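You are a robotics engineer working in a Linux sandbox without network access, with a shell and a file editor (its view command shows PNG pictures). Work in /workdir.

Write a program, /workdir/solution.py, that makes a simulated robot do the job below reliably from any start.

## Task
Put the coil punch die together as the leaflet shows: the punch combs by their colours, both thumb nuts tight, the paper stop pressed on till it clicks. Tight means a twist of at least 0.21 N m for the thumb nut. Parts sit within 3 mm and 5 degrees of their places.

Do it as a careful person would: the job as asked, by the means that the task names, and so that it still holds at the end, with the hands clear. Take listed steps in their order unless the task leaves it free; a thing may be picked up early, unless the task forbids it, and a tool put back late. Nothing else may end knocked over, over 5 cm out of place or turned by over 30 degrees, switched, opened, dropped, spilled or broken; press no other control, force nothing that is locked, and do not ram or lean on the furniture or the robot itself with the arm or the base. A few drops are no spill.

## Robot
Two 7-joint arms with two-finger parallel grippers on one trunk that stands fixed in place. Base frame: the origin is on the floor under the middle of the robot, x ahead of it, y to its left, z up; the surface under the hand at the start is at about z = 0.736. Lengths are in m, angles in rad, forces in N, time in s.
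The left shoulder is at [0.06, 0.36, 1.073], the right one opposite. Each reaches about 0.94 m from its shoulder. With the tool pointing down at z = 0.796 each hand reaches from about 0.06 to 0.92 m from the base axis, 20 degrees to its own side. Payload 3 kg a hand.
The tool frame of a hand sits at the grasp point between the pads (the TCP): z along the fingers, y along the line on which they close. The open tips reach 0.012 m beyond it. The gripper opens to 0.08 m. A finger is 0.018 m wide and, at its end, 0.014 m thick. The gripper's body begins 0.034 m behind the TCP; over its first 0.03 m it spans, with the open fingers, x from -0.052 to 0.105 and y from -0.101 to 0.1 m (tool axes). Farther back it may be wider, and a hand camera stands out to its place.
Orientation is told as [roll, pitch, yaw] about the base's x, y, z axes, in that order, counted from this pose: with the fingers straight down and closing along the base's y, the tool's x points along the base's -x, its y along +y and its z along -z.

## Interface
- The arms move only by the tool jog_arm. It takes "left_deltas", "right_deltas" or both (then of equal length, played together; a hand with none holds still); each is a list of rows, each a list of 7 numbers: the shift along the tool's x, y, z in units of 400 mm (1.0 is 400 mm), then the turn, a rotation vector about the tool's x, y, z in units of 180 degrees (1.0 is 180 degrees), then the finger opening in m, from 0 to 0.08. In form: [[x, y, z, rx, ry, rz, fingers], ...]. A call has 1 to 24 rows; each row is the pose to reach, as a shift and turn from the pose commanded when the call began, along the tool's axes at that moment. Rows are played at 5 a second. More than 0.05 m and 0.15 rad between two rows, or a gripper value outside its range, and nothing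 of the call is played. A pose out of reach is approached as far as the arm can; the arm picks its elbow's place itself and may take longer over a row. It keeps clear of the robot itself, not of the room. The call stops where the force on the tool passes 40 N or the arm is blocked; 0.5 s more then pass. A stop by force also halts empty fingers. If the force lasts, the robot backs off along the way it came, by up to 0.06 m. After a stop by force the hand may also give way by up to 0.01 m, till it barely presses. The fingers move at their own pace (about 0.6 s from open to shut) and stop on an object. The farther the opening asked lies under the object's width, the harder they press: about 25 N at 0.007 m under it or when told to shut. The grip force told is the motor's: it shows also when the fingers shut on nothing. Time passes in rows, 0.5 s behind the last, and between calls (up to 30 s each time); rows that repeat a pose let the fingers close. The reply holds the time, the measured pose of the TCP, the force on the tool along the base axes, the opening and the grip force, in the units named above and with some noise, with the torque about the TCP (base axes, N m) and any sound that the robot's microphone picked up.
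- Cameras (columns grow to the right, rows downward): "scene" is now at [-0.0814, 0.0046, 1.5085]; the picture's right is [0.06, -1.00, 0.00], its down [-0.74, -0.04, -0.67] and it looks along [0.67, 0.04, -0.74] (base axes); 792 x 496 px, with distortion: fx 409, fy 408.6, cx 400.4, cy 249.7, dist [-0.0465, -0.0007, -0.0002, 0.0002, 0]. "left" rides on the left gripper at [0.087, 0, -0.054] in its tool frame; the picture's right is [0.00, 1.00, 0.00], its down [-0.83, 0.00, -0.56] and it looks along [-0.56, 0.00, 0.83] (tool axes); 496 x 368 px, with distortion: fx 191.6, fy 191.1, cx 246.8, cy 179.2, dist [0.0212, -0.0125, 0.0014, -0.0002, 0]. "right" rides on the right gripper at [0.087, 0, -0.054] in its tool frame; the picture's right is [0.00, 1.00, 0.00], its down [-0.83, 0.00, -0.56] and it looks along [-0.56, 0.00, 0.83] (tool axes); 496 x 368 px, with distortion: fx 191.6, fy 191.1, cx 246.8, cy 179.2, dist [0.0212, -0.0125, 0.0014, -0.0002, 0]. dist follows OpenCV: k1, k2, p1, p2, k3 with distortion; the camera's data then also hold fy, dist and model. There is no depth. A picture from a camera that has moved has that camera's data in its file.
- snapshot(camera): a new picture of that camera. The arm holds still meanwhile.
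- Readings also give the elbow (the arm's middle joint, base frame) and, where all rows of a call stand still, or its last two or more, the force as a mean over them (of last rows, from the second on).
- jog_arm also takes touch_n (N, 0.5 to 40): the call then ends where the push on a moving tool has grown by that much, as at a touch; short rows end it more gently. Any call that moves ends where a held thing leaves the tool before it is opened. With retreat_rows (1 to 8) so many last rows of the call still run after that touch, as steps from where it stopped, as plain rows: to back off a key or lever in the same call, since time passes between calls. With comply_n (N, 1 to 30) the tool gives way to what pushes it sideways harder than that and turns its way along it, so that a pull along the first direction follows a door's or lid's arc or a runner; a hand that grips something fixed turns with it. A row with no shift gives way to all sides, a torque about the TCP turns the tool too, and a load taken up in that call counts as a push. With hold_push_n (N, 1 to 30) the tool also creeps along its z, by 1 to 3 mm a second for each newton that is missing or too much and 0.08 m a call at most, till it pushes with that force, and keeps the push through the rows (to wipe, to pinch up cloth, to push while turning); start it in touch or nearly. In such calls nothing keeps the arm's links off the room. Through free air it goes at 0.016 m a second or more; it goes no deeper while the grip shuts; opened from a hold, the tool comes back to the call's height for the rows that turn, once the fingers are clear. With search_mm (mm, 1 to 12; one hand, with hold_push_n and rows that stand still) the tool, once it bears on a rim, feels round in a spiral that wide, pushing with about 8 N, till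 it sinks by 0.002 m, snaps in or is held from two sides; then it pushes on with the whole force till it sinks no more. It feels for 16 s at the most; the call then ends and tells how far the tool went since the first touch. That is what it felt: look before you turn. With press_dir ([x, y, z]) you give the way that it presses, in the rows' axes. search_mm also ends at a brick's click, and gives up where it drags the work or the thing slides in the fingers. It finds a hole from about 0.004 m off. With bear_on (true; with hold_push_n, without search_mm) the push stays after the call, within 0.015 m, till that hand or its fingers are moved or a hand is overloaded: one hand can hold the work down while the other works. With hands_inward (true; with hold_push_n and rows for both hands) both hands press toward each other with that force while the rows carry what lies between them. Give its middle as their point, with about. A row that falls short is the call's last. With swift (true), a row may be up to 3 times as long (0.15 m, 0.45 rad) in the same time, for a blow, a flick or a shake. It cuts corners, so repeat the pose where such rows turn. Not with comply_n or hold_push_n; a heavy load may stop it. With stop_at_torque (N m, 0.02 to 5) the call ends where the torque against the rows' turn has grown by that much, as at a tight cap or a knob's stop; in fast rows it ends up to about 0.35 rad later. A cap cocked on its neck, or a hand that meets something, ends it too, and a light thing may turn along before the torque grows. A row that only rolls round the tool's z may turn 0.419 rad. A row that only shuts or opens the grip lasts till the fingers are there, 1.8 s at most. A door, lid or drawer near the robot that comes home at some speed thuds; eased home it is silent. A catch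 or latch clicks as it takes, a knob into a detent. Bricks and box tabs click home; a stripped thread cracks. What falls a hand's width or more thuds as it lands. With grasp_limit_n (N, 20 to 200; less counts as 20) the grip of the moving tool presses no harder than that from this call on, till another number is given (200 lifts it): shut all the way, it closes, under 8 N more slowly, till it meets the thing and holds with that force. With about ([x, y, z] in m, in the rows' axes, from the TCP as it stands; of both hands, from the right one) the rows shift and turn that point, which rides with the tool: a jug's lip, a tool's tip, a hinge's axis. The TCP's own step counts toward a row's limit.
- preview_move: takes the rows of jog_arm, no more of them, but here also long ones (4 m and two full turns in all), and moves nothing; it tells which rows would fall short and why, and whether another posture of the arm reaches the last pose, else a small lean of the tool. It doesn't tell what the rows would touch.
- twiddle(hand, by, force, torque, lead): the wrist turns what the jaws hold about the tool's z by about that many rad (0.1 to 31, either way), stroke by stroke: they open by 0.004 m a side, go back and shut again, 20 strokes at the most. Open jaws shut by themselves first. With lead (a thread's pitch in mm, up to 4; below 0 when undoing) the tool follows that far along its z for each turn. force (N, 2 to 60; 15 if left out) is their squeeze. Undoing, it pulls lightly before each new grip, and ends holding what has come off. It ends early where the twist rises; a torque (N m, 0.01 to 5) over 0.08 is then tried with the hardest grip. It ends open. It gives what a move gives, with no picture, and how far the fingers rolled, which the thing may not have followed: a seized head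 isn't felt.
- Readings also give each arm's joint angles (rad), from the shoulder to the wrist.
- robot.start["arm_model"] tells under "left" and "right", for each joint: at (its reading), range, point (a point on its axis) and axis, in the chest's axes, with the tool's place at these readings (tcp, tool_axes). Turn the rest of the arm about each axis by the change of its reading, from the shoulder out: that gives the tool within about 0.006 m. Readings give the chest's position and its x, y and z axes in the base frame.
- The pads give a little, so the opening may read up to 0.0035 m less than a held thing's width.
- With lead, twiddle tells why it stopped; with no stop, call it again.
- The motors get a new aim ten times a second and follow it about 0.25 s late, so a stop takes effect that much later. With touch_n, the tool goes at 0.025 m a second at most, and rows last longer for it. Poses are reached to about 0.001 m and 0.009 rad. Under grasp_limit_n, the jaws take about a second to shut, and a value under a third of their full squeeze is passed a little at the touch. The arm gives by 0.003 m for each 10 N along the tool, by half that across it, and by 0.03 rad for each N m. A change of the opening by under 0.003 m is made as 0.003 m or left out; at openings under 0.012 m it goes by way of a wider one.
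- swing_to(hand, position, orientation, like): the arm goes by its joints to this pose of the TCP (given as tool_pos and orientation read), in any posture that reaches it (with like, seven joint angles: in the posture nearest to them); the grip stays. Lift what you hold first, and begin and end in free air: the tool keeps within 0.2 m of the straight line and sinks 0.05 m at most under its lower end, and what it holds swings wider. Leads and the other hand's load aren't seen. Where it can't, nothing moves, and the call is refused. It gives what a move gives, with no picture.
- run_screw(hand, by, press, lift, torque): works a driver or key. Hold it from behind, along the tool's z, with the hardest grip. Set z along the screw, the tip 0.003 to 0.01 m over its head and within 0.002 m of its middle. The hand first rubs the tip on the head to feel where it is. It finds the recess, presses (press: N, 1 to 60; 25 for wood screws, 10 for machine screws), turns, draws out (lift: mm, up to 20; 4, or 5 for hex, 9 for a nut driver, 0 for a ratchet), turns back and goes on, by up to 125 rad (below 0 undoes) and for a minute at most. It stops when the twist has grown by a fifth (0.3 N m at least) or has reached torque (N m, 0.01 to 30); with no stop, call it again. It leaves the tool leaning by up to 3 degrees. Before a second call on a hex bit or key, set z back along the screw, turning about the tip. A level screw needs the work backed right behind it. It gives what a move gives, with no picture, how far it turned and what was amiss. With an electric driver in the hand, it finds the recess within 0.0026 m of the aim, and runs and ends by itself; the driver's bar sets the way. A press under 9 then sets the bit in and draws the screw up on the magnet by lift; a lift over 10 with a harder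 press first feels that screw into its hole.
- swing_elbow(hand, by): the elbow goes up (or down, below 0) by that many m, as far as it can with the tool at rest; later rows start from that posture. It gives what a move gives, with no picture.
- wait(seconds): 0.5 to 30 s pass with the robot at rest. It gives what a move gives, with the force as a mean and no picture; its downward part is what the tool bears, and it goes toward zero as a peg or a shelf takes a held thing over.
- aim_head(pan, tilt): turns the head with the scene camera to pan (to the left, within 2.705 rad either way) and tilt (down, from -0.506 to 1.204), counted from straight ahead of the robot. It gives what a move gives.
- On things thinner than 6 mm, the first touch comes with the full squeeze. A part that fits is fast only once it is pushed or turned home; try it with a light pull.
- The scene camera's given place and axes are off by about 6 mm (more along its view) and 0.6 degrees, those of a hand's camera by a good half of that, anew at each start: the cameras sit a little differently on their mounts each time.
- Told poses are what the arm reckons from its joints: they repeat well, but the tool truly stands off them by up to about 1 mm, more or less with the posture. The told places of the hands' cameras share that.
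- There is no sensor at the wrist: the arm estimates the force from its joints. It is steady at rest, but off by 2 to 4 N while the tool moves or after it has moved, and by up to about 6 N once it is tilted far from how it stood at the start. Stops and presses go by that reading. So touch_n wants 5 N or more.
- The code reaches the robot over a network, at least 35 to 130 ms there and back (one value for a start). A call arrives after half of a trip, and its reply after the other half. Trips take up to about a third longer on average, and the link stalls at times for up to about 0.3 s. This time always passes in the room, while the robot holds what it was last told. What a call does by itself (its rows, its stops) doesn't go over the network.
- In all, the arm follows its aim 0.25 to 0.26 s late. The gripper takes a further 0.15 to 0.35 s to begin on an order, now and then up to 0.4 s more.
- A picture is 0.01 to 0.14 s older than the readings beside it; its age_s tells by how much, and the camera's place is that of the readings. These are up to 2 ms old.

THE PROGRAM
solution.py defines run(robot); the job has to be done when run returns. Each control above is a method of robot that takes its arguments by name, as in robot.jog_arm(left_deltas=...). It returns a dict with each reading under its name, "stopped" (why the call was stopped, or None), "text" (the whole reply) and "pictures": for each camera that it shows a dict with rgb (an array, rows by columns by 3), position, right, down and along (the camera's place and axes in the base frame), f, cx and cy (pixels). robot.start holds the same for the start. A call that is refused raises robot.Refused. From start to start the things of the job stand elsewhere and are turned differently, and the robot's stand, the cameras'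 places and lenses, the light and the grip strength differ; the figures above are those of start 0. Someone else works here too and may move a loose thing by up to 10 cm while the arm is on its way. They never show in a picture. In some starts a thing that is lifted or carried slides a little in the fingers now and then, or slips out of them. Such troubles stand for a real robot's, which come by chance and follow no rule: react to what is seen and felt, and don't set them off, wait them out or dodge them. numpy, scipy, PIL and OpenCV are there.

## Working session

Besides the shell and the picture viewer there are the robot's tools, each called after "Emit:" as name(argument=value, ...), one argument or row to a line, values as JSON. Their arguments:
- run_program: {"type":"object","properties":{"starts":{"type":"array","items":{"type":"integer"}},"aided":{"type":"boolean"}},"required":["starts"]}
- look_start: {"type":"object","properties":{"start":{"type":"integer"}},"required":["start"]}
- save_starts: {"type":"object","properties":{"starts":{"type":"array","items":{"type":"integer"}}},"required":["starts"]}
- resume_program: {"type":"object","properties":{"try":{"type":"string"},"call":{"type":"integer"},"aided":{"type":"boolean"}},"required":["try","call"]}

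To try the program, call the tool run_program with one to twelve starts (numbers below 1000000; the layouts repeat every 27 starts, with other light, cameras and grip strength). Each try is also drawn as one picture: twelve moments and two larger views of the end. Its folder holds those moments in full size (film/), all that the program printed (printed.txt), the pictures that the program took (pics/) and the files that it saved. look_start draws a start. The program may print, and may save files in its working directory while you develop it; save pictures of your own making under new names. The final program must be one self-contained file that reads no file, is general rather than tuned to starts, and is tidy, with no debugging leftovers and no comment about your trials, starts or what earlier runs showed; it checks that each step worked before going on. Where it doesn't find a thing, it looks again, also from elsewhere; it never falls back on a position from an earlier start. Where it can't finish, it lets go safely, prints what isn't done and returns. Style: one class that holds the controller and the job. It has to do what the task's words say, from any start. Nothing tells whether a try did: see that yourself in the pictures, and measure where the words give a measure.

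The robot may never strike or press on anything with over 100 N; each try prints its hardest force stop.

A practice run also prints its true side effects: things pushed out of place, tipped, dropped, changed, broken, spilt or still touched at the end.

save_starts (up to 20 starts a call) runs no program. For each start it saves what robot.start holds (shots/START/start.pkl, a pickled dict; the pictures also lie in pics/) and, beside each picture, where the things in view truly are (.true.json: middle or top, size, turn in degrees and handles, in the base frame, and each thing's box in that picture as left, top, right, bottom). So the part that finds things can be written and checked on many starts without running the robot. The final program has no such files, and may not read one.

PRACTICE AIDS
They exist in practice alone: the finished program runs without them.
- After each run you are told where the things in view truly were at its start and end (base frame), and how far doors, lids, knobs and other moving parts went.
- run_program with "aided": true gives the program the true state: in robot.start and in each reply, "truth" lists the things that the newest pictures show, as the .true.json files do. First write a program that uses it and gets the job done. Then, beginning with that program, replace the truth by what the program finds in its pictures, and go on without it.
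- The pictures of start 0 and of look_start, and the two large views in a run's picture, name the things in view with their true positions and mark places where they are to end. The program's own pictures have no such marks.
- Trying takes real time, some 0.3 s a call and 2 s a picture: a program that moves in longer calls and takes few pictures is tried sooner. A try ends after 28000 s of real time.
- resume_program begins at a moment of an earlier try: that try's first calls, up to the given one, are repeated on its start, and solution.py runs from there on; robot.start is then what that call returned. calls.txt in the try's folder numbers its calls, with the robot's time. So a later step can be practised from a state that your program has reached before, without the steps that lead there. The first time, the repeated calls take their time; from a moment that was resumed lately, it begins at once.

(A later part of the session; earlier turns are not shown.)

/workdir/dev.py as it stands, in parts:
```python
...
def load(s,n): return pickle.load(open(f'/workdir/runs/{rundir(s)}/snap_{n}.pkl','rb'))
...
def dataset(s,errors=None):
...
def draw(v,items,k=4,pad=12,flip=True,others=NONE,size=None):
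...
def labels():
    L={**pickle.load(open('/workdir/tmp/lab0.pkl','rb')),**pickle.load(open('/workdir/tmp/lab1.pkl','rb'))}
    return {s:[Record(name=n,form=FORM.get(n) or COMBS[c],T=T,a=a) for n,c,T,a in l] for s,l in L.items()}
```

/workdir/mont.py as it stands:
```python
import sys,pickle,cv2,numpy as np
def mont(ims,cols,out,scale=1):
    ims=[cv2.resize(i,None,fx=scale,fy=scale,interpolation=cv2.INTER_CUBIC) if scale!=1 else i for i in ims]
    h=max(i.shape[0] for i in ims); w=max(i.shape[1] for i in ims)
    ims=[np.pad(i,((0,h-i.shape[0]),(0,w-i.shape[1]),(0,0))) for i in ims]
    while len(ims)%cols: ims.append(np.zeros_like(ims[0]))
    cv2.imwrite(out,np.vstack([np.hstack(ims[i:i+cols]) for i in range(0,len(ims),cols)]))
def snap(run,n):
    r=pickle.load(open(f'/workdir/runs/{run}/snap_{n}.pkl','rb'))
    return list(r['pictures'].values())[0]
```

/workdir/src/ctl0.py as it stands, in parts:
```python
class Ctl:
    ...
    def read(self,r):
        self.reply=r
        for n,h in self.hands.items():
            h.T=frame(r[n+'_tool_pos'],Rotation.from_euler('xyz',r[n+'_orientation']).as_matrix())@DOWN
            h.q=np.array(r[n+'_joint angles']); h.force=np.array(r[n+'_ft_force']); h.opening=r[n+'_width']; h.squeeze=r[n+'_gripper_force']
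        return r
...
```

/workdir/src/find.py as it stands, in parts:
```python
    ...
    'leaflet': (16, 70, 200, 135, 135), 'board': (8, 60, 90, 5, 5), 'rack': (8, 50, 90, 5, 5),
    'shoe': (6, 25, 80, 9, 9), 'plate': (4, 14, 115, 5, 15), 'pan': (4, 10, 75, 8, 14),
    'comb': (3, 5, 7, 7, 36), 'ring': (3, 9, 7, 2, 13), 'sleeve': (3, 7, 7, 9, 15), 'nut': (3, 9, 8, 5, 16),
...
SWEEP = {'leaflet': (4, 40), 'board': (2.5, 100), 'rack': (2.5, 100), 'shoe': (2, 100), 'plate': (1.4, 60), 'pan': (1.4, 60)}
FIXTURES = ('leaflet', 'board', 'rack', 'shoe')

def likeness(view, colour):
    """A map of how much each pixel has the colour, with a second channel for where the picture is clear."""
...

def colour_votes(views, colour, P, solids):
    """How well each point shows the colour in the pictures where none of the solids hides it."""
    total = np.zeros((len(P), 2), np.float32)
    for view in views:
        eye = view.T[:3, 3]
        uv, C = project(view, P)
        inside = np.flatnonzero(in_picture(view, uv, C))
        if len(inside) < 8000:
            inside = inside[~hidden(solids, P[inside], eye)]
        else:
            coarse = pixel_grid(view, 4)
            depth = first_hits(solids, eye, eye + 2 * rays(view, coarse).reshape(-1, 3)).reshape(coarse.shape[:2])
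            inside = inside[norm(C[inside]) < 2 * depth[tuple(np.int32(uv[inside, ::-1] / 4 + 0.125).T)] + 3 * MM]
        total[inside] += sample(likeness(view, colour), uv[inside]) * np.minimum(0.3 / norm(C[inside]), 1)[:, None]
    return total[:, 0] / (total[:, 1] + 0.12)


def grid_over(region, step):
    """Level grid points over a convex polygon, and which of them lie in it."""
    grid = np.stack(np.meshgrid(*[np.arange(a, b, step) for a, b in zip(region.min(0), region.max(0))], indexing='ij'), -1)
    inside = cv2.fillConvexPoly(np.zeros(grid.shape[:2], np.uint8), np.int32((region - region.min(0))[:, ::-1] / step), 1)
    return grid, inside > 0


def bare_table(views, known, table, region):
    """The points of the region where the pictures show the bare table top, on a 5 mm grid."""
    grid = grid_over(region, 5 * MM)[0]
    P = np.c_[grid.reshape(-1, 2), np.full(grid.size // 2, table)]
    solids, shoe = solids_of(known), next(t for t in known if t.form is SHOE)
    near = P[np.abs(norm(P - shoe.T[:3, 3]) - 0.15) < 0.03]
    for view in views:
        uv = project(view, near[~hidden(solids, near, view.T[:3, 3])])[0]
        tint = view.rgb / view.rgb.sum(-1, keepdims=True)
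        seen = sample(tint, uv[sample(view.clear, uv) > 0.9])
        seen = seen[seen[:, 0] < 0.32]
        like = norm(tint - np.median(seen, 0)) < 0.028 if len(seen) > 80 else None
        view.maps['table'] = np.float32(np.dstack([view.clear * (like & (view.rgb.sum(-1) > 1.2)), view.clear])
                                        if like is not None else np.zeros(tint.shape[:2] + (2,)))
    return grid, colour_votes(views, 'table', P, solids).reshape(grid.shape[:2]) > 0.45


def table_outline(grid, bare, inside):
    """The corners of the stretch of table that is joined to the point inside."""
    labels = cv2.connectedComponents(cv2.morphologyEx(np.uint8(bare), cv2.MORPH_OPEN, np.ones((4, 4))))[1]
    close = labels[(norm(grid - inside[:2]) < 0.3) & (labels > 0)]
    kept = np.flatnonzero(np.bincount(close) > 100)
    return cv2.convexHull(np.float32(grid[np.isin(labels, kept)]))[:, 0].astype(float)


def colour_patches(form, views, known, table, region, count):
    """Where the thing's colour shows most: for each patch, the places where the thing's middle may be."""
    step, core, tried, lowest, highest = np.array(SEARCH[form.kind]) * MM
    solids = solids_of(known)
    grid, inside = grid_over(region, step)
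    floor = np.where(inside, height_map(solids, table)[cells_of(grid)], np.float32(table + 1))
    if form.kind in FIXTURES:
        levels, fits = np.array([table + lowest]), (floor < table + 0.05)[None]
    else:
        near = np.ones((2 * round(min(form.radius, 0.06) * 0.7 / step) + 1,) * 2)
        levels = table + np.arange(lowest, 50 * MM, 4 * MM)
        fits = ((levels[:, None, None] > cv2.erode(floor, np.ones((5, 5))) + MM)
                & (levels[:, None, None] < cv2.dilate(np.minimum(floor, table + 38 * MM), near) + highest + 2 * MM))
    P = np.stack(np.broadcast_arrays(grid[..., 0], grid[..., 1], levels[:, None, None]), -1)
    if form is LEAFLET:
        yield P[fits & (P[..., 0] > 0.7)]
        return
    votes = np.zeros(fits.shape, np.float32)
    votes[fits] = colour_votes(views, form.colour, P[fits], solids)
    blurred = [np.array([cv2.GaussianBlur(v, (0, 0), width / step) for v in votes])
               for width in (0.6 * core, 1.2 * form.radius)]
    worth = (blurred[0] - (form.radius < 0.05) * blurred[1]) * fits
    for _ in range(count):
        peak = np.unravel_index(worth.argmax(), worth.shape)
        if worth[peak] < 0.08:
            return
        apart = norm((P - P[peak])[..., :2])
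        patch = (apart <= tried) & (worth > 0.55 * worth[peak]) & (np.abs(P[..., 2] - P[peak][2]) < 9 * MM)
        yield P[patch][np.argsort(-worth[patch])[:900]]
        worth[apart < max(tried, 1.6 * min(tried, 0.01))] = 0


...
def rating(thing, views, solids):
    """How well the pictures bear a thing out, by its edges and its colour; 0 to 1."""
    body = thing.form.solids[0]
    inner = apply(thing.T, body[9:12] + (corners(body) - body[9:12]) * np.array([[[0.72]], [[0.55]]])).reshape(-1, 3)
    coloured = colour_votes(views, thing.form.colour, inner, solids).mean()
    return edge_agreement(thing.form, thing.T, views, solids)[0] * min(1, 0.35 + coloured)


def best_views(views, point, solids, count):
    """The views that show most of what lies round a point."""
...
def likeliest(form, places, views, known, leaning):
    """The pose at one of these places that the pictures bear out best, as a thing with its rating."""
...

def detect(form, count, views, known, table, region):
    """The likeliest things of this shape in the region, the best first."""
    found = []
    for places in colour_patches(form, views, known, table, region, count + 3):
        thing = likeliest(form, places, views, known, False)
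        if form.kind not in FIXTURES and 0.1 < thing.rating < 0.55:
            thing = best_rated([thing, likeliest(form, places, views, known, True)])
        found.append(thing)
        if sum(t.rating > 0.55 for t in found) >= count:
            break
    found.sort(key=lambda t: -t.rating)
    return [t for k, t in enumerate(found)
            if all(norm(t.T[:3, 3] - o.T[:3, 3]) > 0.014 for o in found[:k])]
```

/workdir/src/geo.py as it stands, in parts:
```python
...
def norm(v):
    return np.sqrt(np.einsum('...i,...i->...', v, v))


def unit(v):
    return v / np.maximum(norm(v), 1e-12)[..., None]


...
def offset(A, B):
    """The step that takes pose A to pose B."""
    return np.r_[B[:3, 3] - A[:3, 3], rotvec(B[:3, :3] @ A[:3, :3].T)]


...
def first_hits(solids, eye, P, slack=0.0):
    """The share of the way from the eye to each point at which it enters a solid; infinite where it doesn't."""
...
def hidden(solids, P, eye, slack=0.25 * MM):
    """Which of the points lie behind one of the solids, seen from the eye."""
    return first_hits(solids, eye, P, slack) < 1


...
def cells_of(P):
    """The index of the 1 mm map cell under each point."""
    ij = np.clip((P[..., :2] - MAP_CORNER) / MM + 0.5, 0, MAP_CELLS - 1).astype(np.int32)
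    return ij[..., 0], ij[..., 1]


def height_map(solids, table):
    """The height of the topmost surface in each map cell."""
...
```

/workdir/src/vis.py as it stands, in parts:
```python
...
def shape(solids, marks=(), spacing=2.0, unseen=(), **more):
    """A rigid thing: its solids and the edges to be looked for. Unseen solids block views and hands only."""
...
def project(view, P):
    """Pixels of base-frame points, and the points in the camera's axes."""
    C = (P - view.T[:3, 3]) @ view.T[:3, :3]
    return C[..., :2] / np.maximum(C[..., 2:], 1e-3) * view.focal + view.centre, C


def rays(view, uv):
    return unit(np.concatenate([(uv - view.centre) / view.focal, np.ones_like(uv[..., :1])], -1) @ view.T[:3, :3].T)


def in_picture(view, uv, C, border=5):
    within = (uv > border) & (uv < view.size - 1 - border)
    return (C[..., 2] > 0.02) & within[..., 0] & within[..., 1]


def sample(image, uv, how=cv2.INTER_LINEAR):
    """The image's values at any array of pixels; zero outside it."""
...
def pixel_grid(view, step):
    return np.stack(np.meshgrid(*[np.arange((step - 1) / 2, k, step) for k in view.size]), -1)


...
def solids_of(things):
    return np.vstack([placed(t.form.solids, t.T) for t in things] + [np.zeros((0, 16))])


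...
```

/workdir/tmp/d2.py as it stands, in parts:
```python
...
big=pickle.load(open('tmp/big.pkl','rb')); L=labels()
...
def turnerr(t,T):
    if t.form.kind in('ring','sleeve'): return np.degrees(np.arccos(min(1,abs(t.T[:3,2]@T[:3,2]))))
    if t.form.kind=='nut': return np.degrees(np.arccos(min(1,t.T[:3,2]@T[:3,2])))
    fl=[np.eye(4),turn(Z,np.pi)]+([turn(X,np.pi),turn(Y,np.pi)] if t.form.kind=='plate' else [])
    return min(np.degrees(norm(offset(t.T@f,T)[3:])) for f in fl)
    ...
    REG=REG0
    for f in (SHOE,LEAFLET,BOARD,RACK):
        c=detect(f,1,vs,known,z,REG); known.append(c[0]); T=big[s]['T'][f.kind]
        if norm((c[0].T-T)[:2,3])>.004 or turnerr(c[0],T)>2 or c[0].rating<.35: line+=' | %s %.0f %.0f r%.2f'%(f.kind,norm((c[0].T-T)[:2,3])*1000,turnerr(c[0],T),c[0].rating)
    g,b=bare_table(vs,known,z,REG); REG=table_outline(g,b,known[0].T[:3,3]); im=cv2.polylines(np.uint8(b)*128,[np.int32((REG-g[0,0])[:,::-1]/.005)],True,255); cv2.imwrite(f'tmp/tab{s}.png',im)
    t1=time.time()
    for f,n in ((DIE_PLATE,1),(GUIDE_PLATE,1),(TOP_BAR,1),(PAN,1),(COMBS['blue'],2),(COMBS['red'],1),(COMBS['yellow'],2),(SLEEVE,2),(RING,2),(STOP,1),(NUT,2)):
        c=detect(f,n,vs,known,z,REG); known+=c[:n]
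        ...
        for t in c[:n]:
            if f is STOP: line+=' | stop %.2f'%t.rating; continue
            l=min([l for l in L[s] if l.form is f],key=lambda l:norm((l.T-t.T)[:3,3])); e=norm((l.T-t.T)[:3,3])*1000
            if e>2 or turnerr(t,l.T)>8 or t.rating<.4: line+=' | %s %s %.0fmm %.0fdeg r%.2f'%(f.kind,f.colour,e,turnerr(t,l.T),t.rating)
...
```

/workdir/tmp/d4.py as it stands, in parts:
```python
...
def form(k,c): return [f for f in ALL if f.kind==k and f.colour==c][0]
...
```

View /workdir/tmp/a.png

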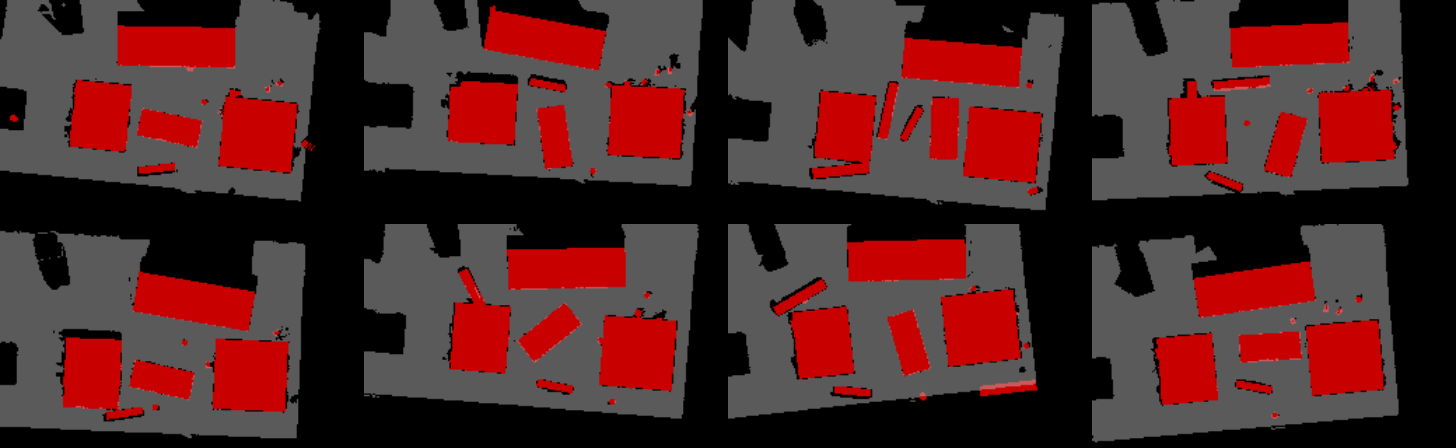

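```bash
cd /workdir && python - <<'EOF'
s=open('src/find.py').read()
a=s.index("def colour_votes("); b=s.index("def grid_over(")
s=s[:a]+'''def colour_votes(views, colour, P, solids, plain=None):
    """How well each point shows the colour in the pictures where none of the solids hides it.

    plain tells for an eye and its rays which of them end on a backdrop that cannot mislead.
    """
    total = np.zeros((len(P), 2), np.float32)
    for view in views:
        eye = view.T[:3, 3]
        uv, C = project(view, P)
        inside = np.flatnonzero(in_picture(view, uv, C))
        if plain is None:
            inside = inside[~hidden(solids, P[inside], eye)]
        elif len(inside):
            coarse = pixel_grid(view, 4)
            ways = rays(view, coarse).reshape(-1, 3)
            depth = 2 * first_hits(solids, eye, eye + 2 * ways)
            depth = np.where(plain(eye, ways), depth, 0).reshape(coarse.shape[:2])
            inside = inside[norm(C[inside]) < depth[tuple(np.int32(uv[inside, ::-1] / 4 + 0.125).T)] + 3 * MM]
        total[inside] += sample(likeness(view, colour), uv[inside]) * np.minimum(0.3 / norm(C[inside]), 1)[:, None]
    return total[:, 0] / (total[:, 1] + 0.2)


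def within(polygon, P):
    """How far inside a convex, anticlockwise polygon the points lie."""
    along = unit(np.roll(polygon, -1, 0) - polygon)
    inward = np.c_[-along[:, 1], along[:, 0]]
    return (P[..., :2] @ inward.T - (polygon * inward).sum(1)).min(-1)


'''+s[b:]
a=s.index("def grid_over("); b=s.index("def bare_table(")
s=s[:a]+'''def grid_over(region, step):
    return np.stack(np.meshgrid(*[np.arange(a, b, step) for a, b in zip(region.min(0), region.max(0))], indexing='ij'), -1)


'''+s[b:]
s=s.replace("grid = grid_over(region, 5 * MM)[0]","grid = grid_over(region, 5 * MM)")
s=s.replace("    return cv2.convexHull(np.float32(grid[np.isin(labels, kept)]))[:, 0].astype(float)","    hull = cv2.convexHull(np.float32(grid[np.isin(labels, kept)]))\n    return cv2.approxPolyDP(hull, 4 * MM, True)[:, 0].astype(float)")
s=s.replace("""    grid, inside = grid_over(region, step)
    floor = np.where(inside, height_map(solids, table)[cells_of(grid)], np.float32(table + 1))
""","""    grid = grid_over(region, step)
    floor = np.where(within(region, grid) > -0.01, height_map(solids, table)[cells_of(grid)], np.float32(table + 1))
    misleading = solids_of([t for t in known if t.form.kind not in FIXTURES[1:]])

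    def plain(eye, ways):
        ends = eye + ways * (eye[2] - table) / np.maximum(-ways[:, 2:], 0.05)
        return (within(region, ends) > 0) & ~hidden(misleading, ends, eye, -2 * MM)

""")
s=s.replace("colour_votes(views, form.colour, P[fits], solids)","colour_votes(views, form.colour, P[fits], solids, plain)")
s=s.replace("(worth > 0.55 * worth[peak])","(worth > (0.3 if form.kind in FIXTURES else 0.5) * worth[peak])")
s=s.replace("'plate': (4, 14, 115, 5, 15)","'plate': (4, 14, 115, 5, 30)").replace("'pan': (4, 10, 75, 8, 14)","'pan': (4, 10, 75, 8, 30)")
s=s.replace("levels = table + np.arange(lowest, 50 * MM, 4 * MM)","levels = table + np.arange(lowest, 50 * MM if form.radius < 0.05 else 32 * MM, 4 * MM)")
a=s.index("def detect(")
s=s[:a]+'''def detect(form, count, views, known, table, region):
    """The likeliest things of this shape in the region, the best first."""
    tries = []
    for places in colour_patches(form, views, known, table, region, count + 6):
        tries.append((likeliest(form, places, views, known, False), places))
        if len(distinct([t for t, _ in tries if t.rating > CLEAR_RATING])) >= count:
            break
    tries.sort(key=lambda pair: -pair[0].rating)
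    leaning = [likeliest(form, places, views, known, True) for thing, places in tries[:count + 2]
               if form.kind not in FIXTURES and 0.12 < thing.rating < CLEAR_RATING]
    return distinct([t for t, _ in tries] + leaning)


def distinct(things):
    """The things by their rating, without those that are a second guess at the same one."""
    things = sorted(things, key=lambda t: -t.rating)
    return [t for k, t in enumerate(things)
            if all(norm(t.T[:3, 3] - o.T[:3, 3]) > max(0.017, t.form.radius / 2) for o in things[:k])]
'''
s=s.replace("FIXTURES = (","CLEAR_RATING = 0.55\nFIXTURES = (")
open('src/find.py','w').write(s)
s=open('tmp/d2.py').read()
s=s.replace("for f in (SHOE,LEAFLET,BOARD,RACK):","for f in (SHOE,LEAFLET,BOARD):")
s=s.replace("if norm((c[0].T-T)[:2,3])>.004 or turnerr(c[0],T)>2 or c[0].rating<.35","if (f is not LEAFLET and (norm((c[0].T-T)[:2,3])>.004 or turnerr(c[0],T)>2)) or c[0].rating<.5")
s=s.replace("(PAN,1),","(PAN,1),(RACK,1),")
s=s.replace("            if f is STOP: line+=' | stop %.2f'%t.rating; continue\n","            if f is STOP: line+=' | stop %.2f'%t.rating if t.rating<.5 else ''; continue\n")
s=s.replace("l=min([l for l in L[s] if l.form is f],","l=min([l for l in L[s] if l.form is f] or [Record(T=big[s]['T']['rack'])],")
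s=s.replace("    if t.form.kind=='nut'","    if t.form.kind=='nut'")
open('tmp/d2.py','w').write(s)
EOF
export OMP_NUM_THREADS=1; time (python tmp/d2.py 0 > tmp/o0 & python tmp/d2.py 1 >tmp/o1; wait); cat tmp/o0 tmp/o1
```

```text
0 4+17s 
2 4+16s  | pan orange 2mm 9deg r0.63 | comb blue 0mm 93deg r0.39 | comb yellow 1mm 8deg r0.58
4 4+15s 
6 3+13s  | comb red 1mm 69deg r0.55 | stop 0.42
8 3+14s  | comb yellow 2mm 99deg r0.39
10 7+18s  | shoe 0 0 r0.49
12 6+16s 
14 3+18s 
16 3+16s  | (stop false 0.47)
18 4+13s  | rack wood 19mm 89deg r0.23 | comb blue 4mm 100deg r0.57 | nut steel 10mm 9deg r0.38
20 6+21s  | rack wood 33mm 90deg r0.26 | nut steel 0mm 1deg r0.39
22 4+18s  | stop 0.48
24 4+17s  | nut steel 418mm 80deg r0.36
26 4+17s 
1 6+18s  | board 0 0 r0.44 | comb blue 2mm 10deg r0.57 | ring gold 212mm 80deg r0.34 | nut steel 662mm 83deg r0.34
3 4+17s 
5 4+19s 
7 3+15s  | rack wood 28mm 90deg r0.26
9 5+19s 
11 3+15s  | comb yellow 13mm 87deg r0.27
13 5+17s  | plate slate 12mm 1deg r0.41 | comb yellow 2mm 89deg r0.56
15 4+16s 
17 5+12s  | rack wood 46mm 0deg r0.60
19 3+17s  | rack wood 27mm 89deg r0.21
21 4+19s  | comb blue 3mm 89deg r0.54
23 7+23s 
25 4+19s  | rack wood 17mm 90deg r0.30 | comb blue 3mm 93deg r0.59
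real	4m50.745s
user	9m16.845s
sys	0m15.041s
```

```bash
cd /workdir && cat >> dev.py <<'EOF'
ALL=[SHOE,LEAFLET,BOARD,RACK,DIE_PLATE,GUIDE_PLATE,TOP_BAR,PAN,*COMBS.values(),SLEEVE,RING,STOP,NUT]
def form(k,c): return [f for f in ALL if f.kind==k and f.colour==c][0]
def dets(s): return [Record(form=form(k,c),T=T,rating=r) for k,c,T,r in pickle.load(open(f'/workdir/tmp/det{s}.pkl','rb'))]
EOF
cat > tmp/d5.py <<'EOF'
exec(open('/workdir/dev.py').read())
big=pickle.load(open('tmp/big.pkl','rb')); L=labels(); ims=[]
for spec in sys.argv[1:]:
    s,kind,col=spec.split(','); s=int(s); f=form(kind,col); D=dets(s)
    V,_=dataset(s,big[s]['E']); fix=[t for t in D if t.form.kind in FIXTURES]
    c=[t for t in D if t.form is f]
    if f is STOP: l=t=c[0]
    else:
        l=max([l for l in L[s] if l.form is f],key=lambda l:min(norm(offset(l.T,t.T)[:3])*100+1-abs(l.T[:3,2]@t.T[:3,2])+(f.kind=='comb')*(1-abs(l.T[:3,0]@t.T[:3,0])) for t in c)); t=min(c,key=lambda t:norm((t.T-l.T)[:3,3]))
    vs=best_views(list(V.values()),l.T[:3,3],solids_of(fix),5)
    print(spec,'label %.2f det %.2f'%(rating(l,vs,solids_of(fix)),t.rating),len(vs),end=' | ')
    row=[cv2.resize(draw(v,[(f,x.T if norm((x.T-l.T)[:3,3])<.03 else l.T)],size=120,pad=8),(120,120)) for x in (l,t) for v in (vs*3)[:3]]
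    ims.append(np.hstack(row))
mont(ims,2,'tmp/a.png')
EOF
export OMP_NUM_THREADS=1; python tmp/d5.py 2,comb,blue 6,comb,red 8,comb,yellow 18,comb,blue 18,nut,steel 24,nut,steel 1,ring,gold 1,nut,steel 11,comb,yellow 13,comb,yellow 21,comb,blue 25,comb,blue 6,stop,white 22,stop,white
```

```text
2,comb,blue label 0.61 det 0.39 5 | 6,comb,red label 0.34 det 0.55 5 | 8,comb,yellow label 0.44 det 0.39 5 | 18,comb,blue label 0.70 det 0.57 5 | 18,nut,steel label 0.51 det 0.38 5 | 24,nut,steel label 0.53 det 0.78 5 | 1,ring,gold label 0.75 det 0.66 5 | 1,nut,steel label 0.76 det 0.77 5 | 11,comb,yellow label 0.57 det 0.27 5 | 13,comb,yellow label 0.69 det 0.56 5 | 21,comb,blue label 0.54 det 0.54 5 | 25,comb,blue label 0.62 det 0.59 5 | 6,stop,white label 0.35 det 0.42 2 | 22,stop,white label 0.40 det 0.48 2 | 
```

View /workdir/tmp/a.png

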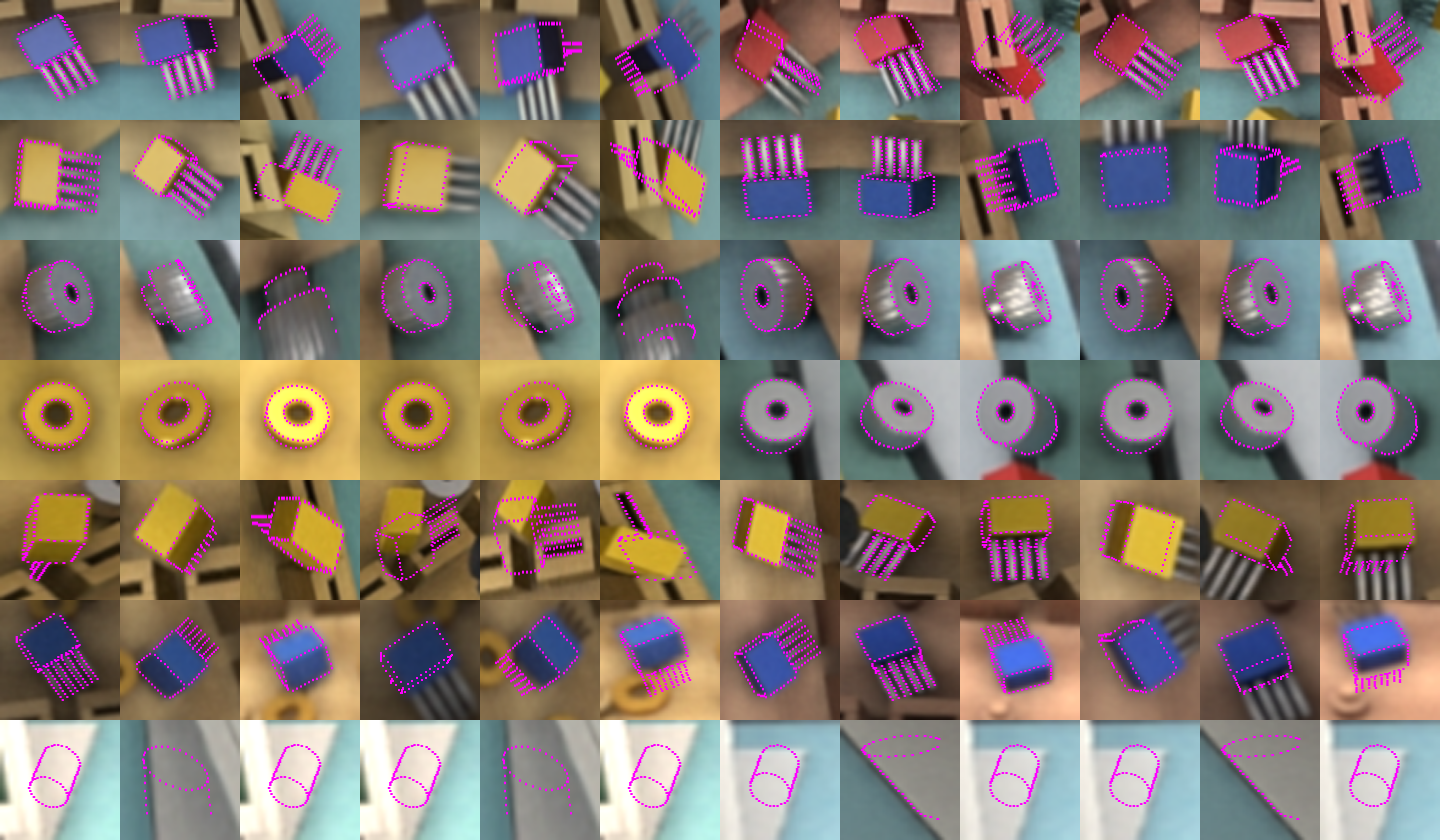

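```bash
cd /workdir; ls -la . src tmp runs | head -120
```

```text
.:
total 64
drwxr-xr-x 10 agent agent 4096 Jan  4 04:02 .
drwxr-xr-x 22 root  root  4096 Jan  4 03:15 ..
drwxr-xr-x  2 agent agent 4096 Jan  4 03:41 __pycache__
-rw-r--r--  1 agent agent 3304 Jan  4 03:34 base.py
-rw-r--r--  1 agent agent 5521 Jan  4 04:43 dev.py
-rw-r--r--  1 agent agent  593 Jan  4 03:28 mont.py
drwxr-xr-x  3 agent agent 4096 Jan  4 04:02 old
drwxr-xr-x  2 agent agent 4096 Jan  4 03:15 pics
drwxr-xr-x 37 agent agent 4096 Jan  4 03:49 runs
drwxr-xr-x 29 agent agent 4096 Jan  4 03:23 shots
-rw-r--r--  1 agent agent 1477 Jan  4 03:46 solution.py
drwxr-xr-x  2 agent agent 4096 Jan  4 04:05 src
drwxr-xr-x  3 agent agent 4096 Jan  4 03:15 start0
drwxr-xr-x  2 agent agent 4096 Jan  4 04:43 tmp

runs:
total 148
drwxr-xr-x 37 agent agent 4096 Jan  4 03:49 .
drwxr-xr-x 10 agent agent 4096 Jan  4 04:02 ..
drwxr-xr-x  3 agent agent 4096 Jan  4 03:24 003_start5
drwxr-xr-x  4 agent agent 4096 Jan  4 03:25 004_start0
drwxr-xr-x  4 agent agent 4096 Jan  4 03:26 005_start0
drwxr-xr-x  4 agent agent 4096 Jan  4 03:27 006_start0
drwxr-xr-x  4 agent agent 4096 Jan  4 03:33 007_start0
drwxr-xr-x  4 agent agent 4096 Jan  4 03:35 008_start0
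drwxr-xr-x  4 agent agent 4096 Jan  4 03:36 009_start0
drwxr-xr-x  4 agent agent 4096 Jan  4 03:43 010_start0
drwxr-xr-x  4 agent agent 4096 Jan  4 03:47 011_start0
drwxr-xr-x  4 agent agent 4096 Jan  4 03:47 011_start1
drwxr-xr-x  4 agent agent 4096 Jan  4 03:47 011_start2
drwxr-xr-x  4 agent agent 4096 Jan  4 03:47 011_start3
drwxr-xr-x  4 agent agent 4096 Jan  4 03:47 011_start4
drwxr-xr-x  4 agent agent 4096 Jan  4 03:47 011_start5
drwxr-xr-x  4 agent agent 4096 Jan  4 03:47 011_start6
drwxr-xr-x  4 agent agent 4096 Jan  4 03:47 011_start7
drwxr-xr-x  4 agent agent 4096 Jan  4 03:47 011_start8
drwxr-xr-x  4 agent agent 4096 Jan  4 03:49 012_start10
drwxr-xr-x  4 agent agent 4096 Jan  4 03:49 012_start11
drwxr-xr-x  4 agent agent 4096 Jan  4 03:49 012_start12
drwxr-xr-x  4 agent agent 4096 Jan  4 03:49 012_start13
drwxr-xr-x  4 agent agent 4096 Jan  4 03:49 012_start14
drwxr-xr-x  4 agent agent 4096 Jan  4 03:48 012_start15
drwxr-xr-x  4 agent agent 4096 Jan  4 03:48 012_start16
drwxr-xr-x  4 agent agent 4096 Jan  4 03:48 012_start17
drwxr-xr-x  4 agent agent 4096 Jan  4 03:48 012_start9
drwxr-xr-x  4 agent agent 4096 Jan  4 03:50 013_start18
drwxr-xr-x  4 agent agent 4096 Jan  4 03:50 013_start19
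drwxr-xr-x  4 agent agent 4096 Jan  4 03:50 013_start20
drwxr-xr-x  4 agent agent 4096 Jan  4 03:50 013_start21
drwxr-xr-x  4 agent agent 4096 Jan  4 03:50 013_start22
drwxr-xr-x  4 agent agent 4096 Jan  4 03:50 013_start23
drwxr-xr-x  4 agent agent 4096 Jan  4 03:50 013_start24
drwxr-xr-x  4 agent agent 4096 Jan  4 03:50 013_start25
drwxr-xr-x  4 agent agent 4096 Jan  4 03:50 013_start26

src:
total 64
drwxr-xr-x  2 agent agent  4096 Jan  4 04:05 .
drwxr-xr-x 10 agent agent  4096 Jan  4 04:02 ..
-rw-r--r--  1 agent agent  2727 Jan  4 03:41 ctl0.py
-rw-r--r--  1 agent agent 12863 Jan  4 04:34 find.py
-rw-r--r--  1 agent agent  5830 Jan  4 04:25 geo.py
-rw-r--r--  1 agent agent  5802 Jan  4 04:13 kin.py
-rw-r--r--  1 agent agent  2700 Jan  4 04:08 parts.py
-rw-r--r--  1 agent agent 15201 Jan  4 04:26 vis.py

tmp:
total 13188
drwxr-xr-x  2 agent agent    4096 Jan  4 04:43 .
drwxr-xr-x 10 agent agent    4096 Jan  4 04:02 ..
-rw-r--r--  1 agent agent     278 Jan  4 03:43 E_left.pkl
-rw-r--r--  1 agent agent     278 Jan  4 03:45 E_right.pkl
-rw-r--r--  1 agent agent 1634055 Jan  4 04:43 a.png
-rw-r--r--  1 agent agent     759 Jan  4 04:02 a1.py
-rw-r--r--  1 agent agent    1539 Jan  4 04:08 a2.py
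-rw-r--r--  1 agent agent    1527 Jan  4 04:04 a3.py
-rw-r--r--  1 agent agent    1652 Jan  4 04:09 a4.py
-rw-r--r--  1 agent agent    2139 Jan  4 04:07 a5.py
-rw-r--r--  1 agent agent 2683106 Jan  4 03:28 b.png
-rw-r--r--  1 agent agent   31271 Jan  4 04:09 big.pkl
-rw-r--r--  1 agent agent    8870 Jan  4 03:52 board.pkl
-rw-r--r--  1 agent agent     559 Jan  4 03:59 c1.py
-rw-r--r--  1 agent agent    1798 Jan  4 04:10 c2.py
-rw-r--r--  1 agent agent     623 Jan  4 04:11 c3.py
-rw-r--r--  1 agent agent 1415905 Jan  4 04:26 col.pkl
-rw-r--r--  1 agent agent     611 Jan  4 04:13 d1.py
-rw-r--r--  1 agent agent    2214 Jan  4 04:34 d2.py
-rw-r--r--  1 agent agent     930 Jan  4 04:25 d3.py
-rw-r--r--  1 agent agent    1537 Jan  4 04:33 d4.py
-rw-r--r--  1 agent agent     922 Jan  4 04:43 d5.py
-rw-r--r--  1 agent agent    3976 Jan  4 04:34 det0.pkl
-rw-r--r--  1 agent agent    3976 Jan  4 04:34 det1.pkl
-rw-r--r--  1 agent agent    3976 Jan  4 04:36 det10.pkl
-rw-r--r--  1 agent agent    3976 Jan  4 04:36 det11.pkl
-rw-r--r--  1 agent agent    3976 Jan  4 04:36 det12.pkl
-rw-r--r--  1 agent agent    3976 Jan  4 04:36 det13.pkl
-rw-r--r--  1 agent agent    3976 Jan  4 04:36 det14.pkl
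-rw-r--r--  1 agent agent    3976 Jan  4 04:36 det15.pkl
-rw-r--r--  1 agent agent    3976 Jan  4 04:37 det16.pkl
-rw-r--r--  1 agent agent    3976 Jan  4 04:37 det17.pkl
-rw-r--r--  1 agent agent    3976 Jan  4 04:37 det18.pkl
-rw-r--r--  1 agent agent    3976 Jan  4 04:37 det19.pkl
-rw-r--r--  1 agent agent    3976 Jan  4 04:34 det2.pkl
-rw-r--r--  1 agent agent    3976 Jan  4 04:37 det20.pkl
-rw-r--r--  1 agent agent    3976 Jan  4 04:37 det21.pkl
-rw-r--r--  1 agent agent    3976 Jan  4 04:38 det22.pkl
-rw-r--r--  1 agent agent    3976 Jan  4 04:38 det23.pkl
-rw-r--r--  1 agent agent    3976 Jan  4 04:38 det24.pkl
-rw-r--r--  1 agent agent    3976 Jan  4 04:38 det25.pkl
-rw-r--r--  1 agent agent    3976 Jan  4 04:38 det26.pkl
-rw-r--r--  1 agent agent    3976 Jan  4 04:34 det3.pkl
-rw-r--r--  1 agent agent    3976 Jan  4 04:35 det4.pkl
-rw-r--r--  1 agent agent    3976 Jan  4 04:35 det5.pkl
-rw-r--r--  1 agent agent    3976 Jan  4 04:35 det6.pkl
-rw-r--r--  1 agent agent    3976 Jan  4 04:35 det7.pkl
-rw-r--r--  1 agent agent    3976 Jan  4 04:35 det8.pkl
-rw-r--r--  1 agent agent    3976 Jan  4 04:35 det9.pkl
```

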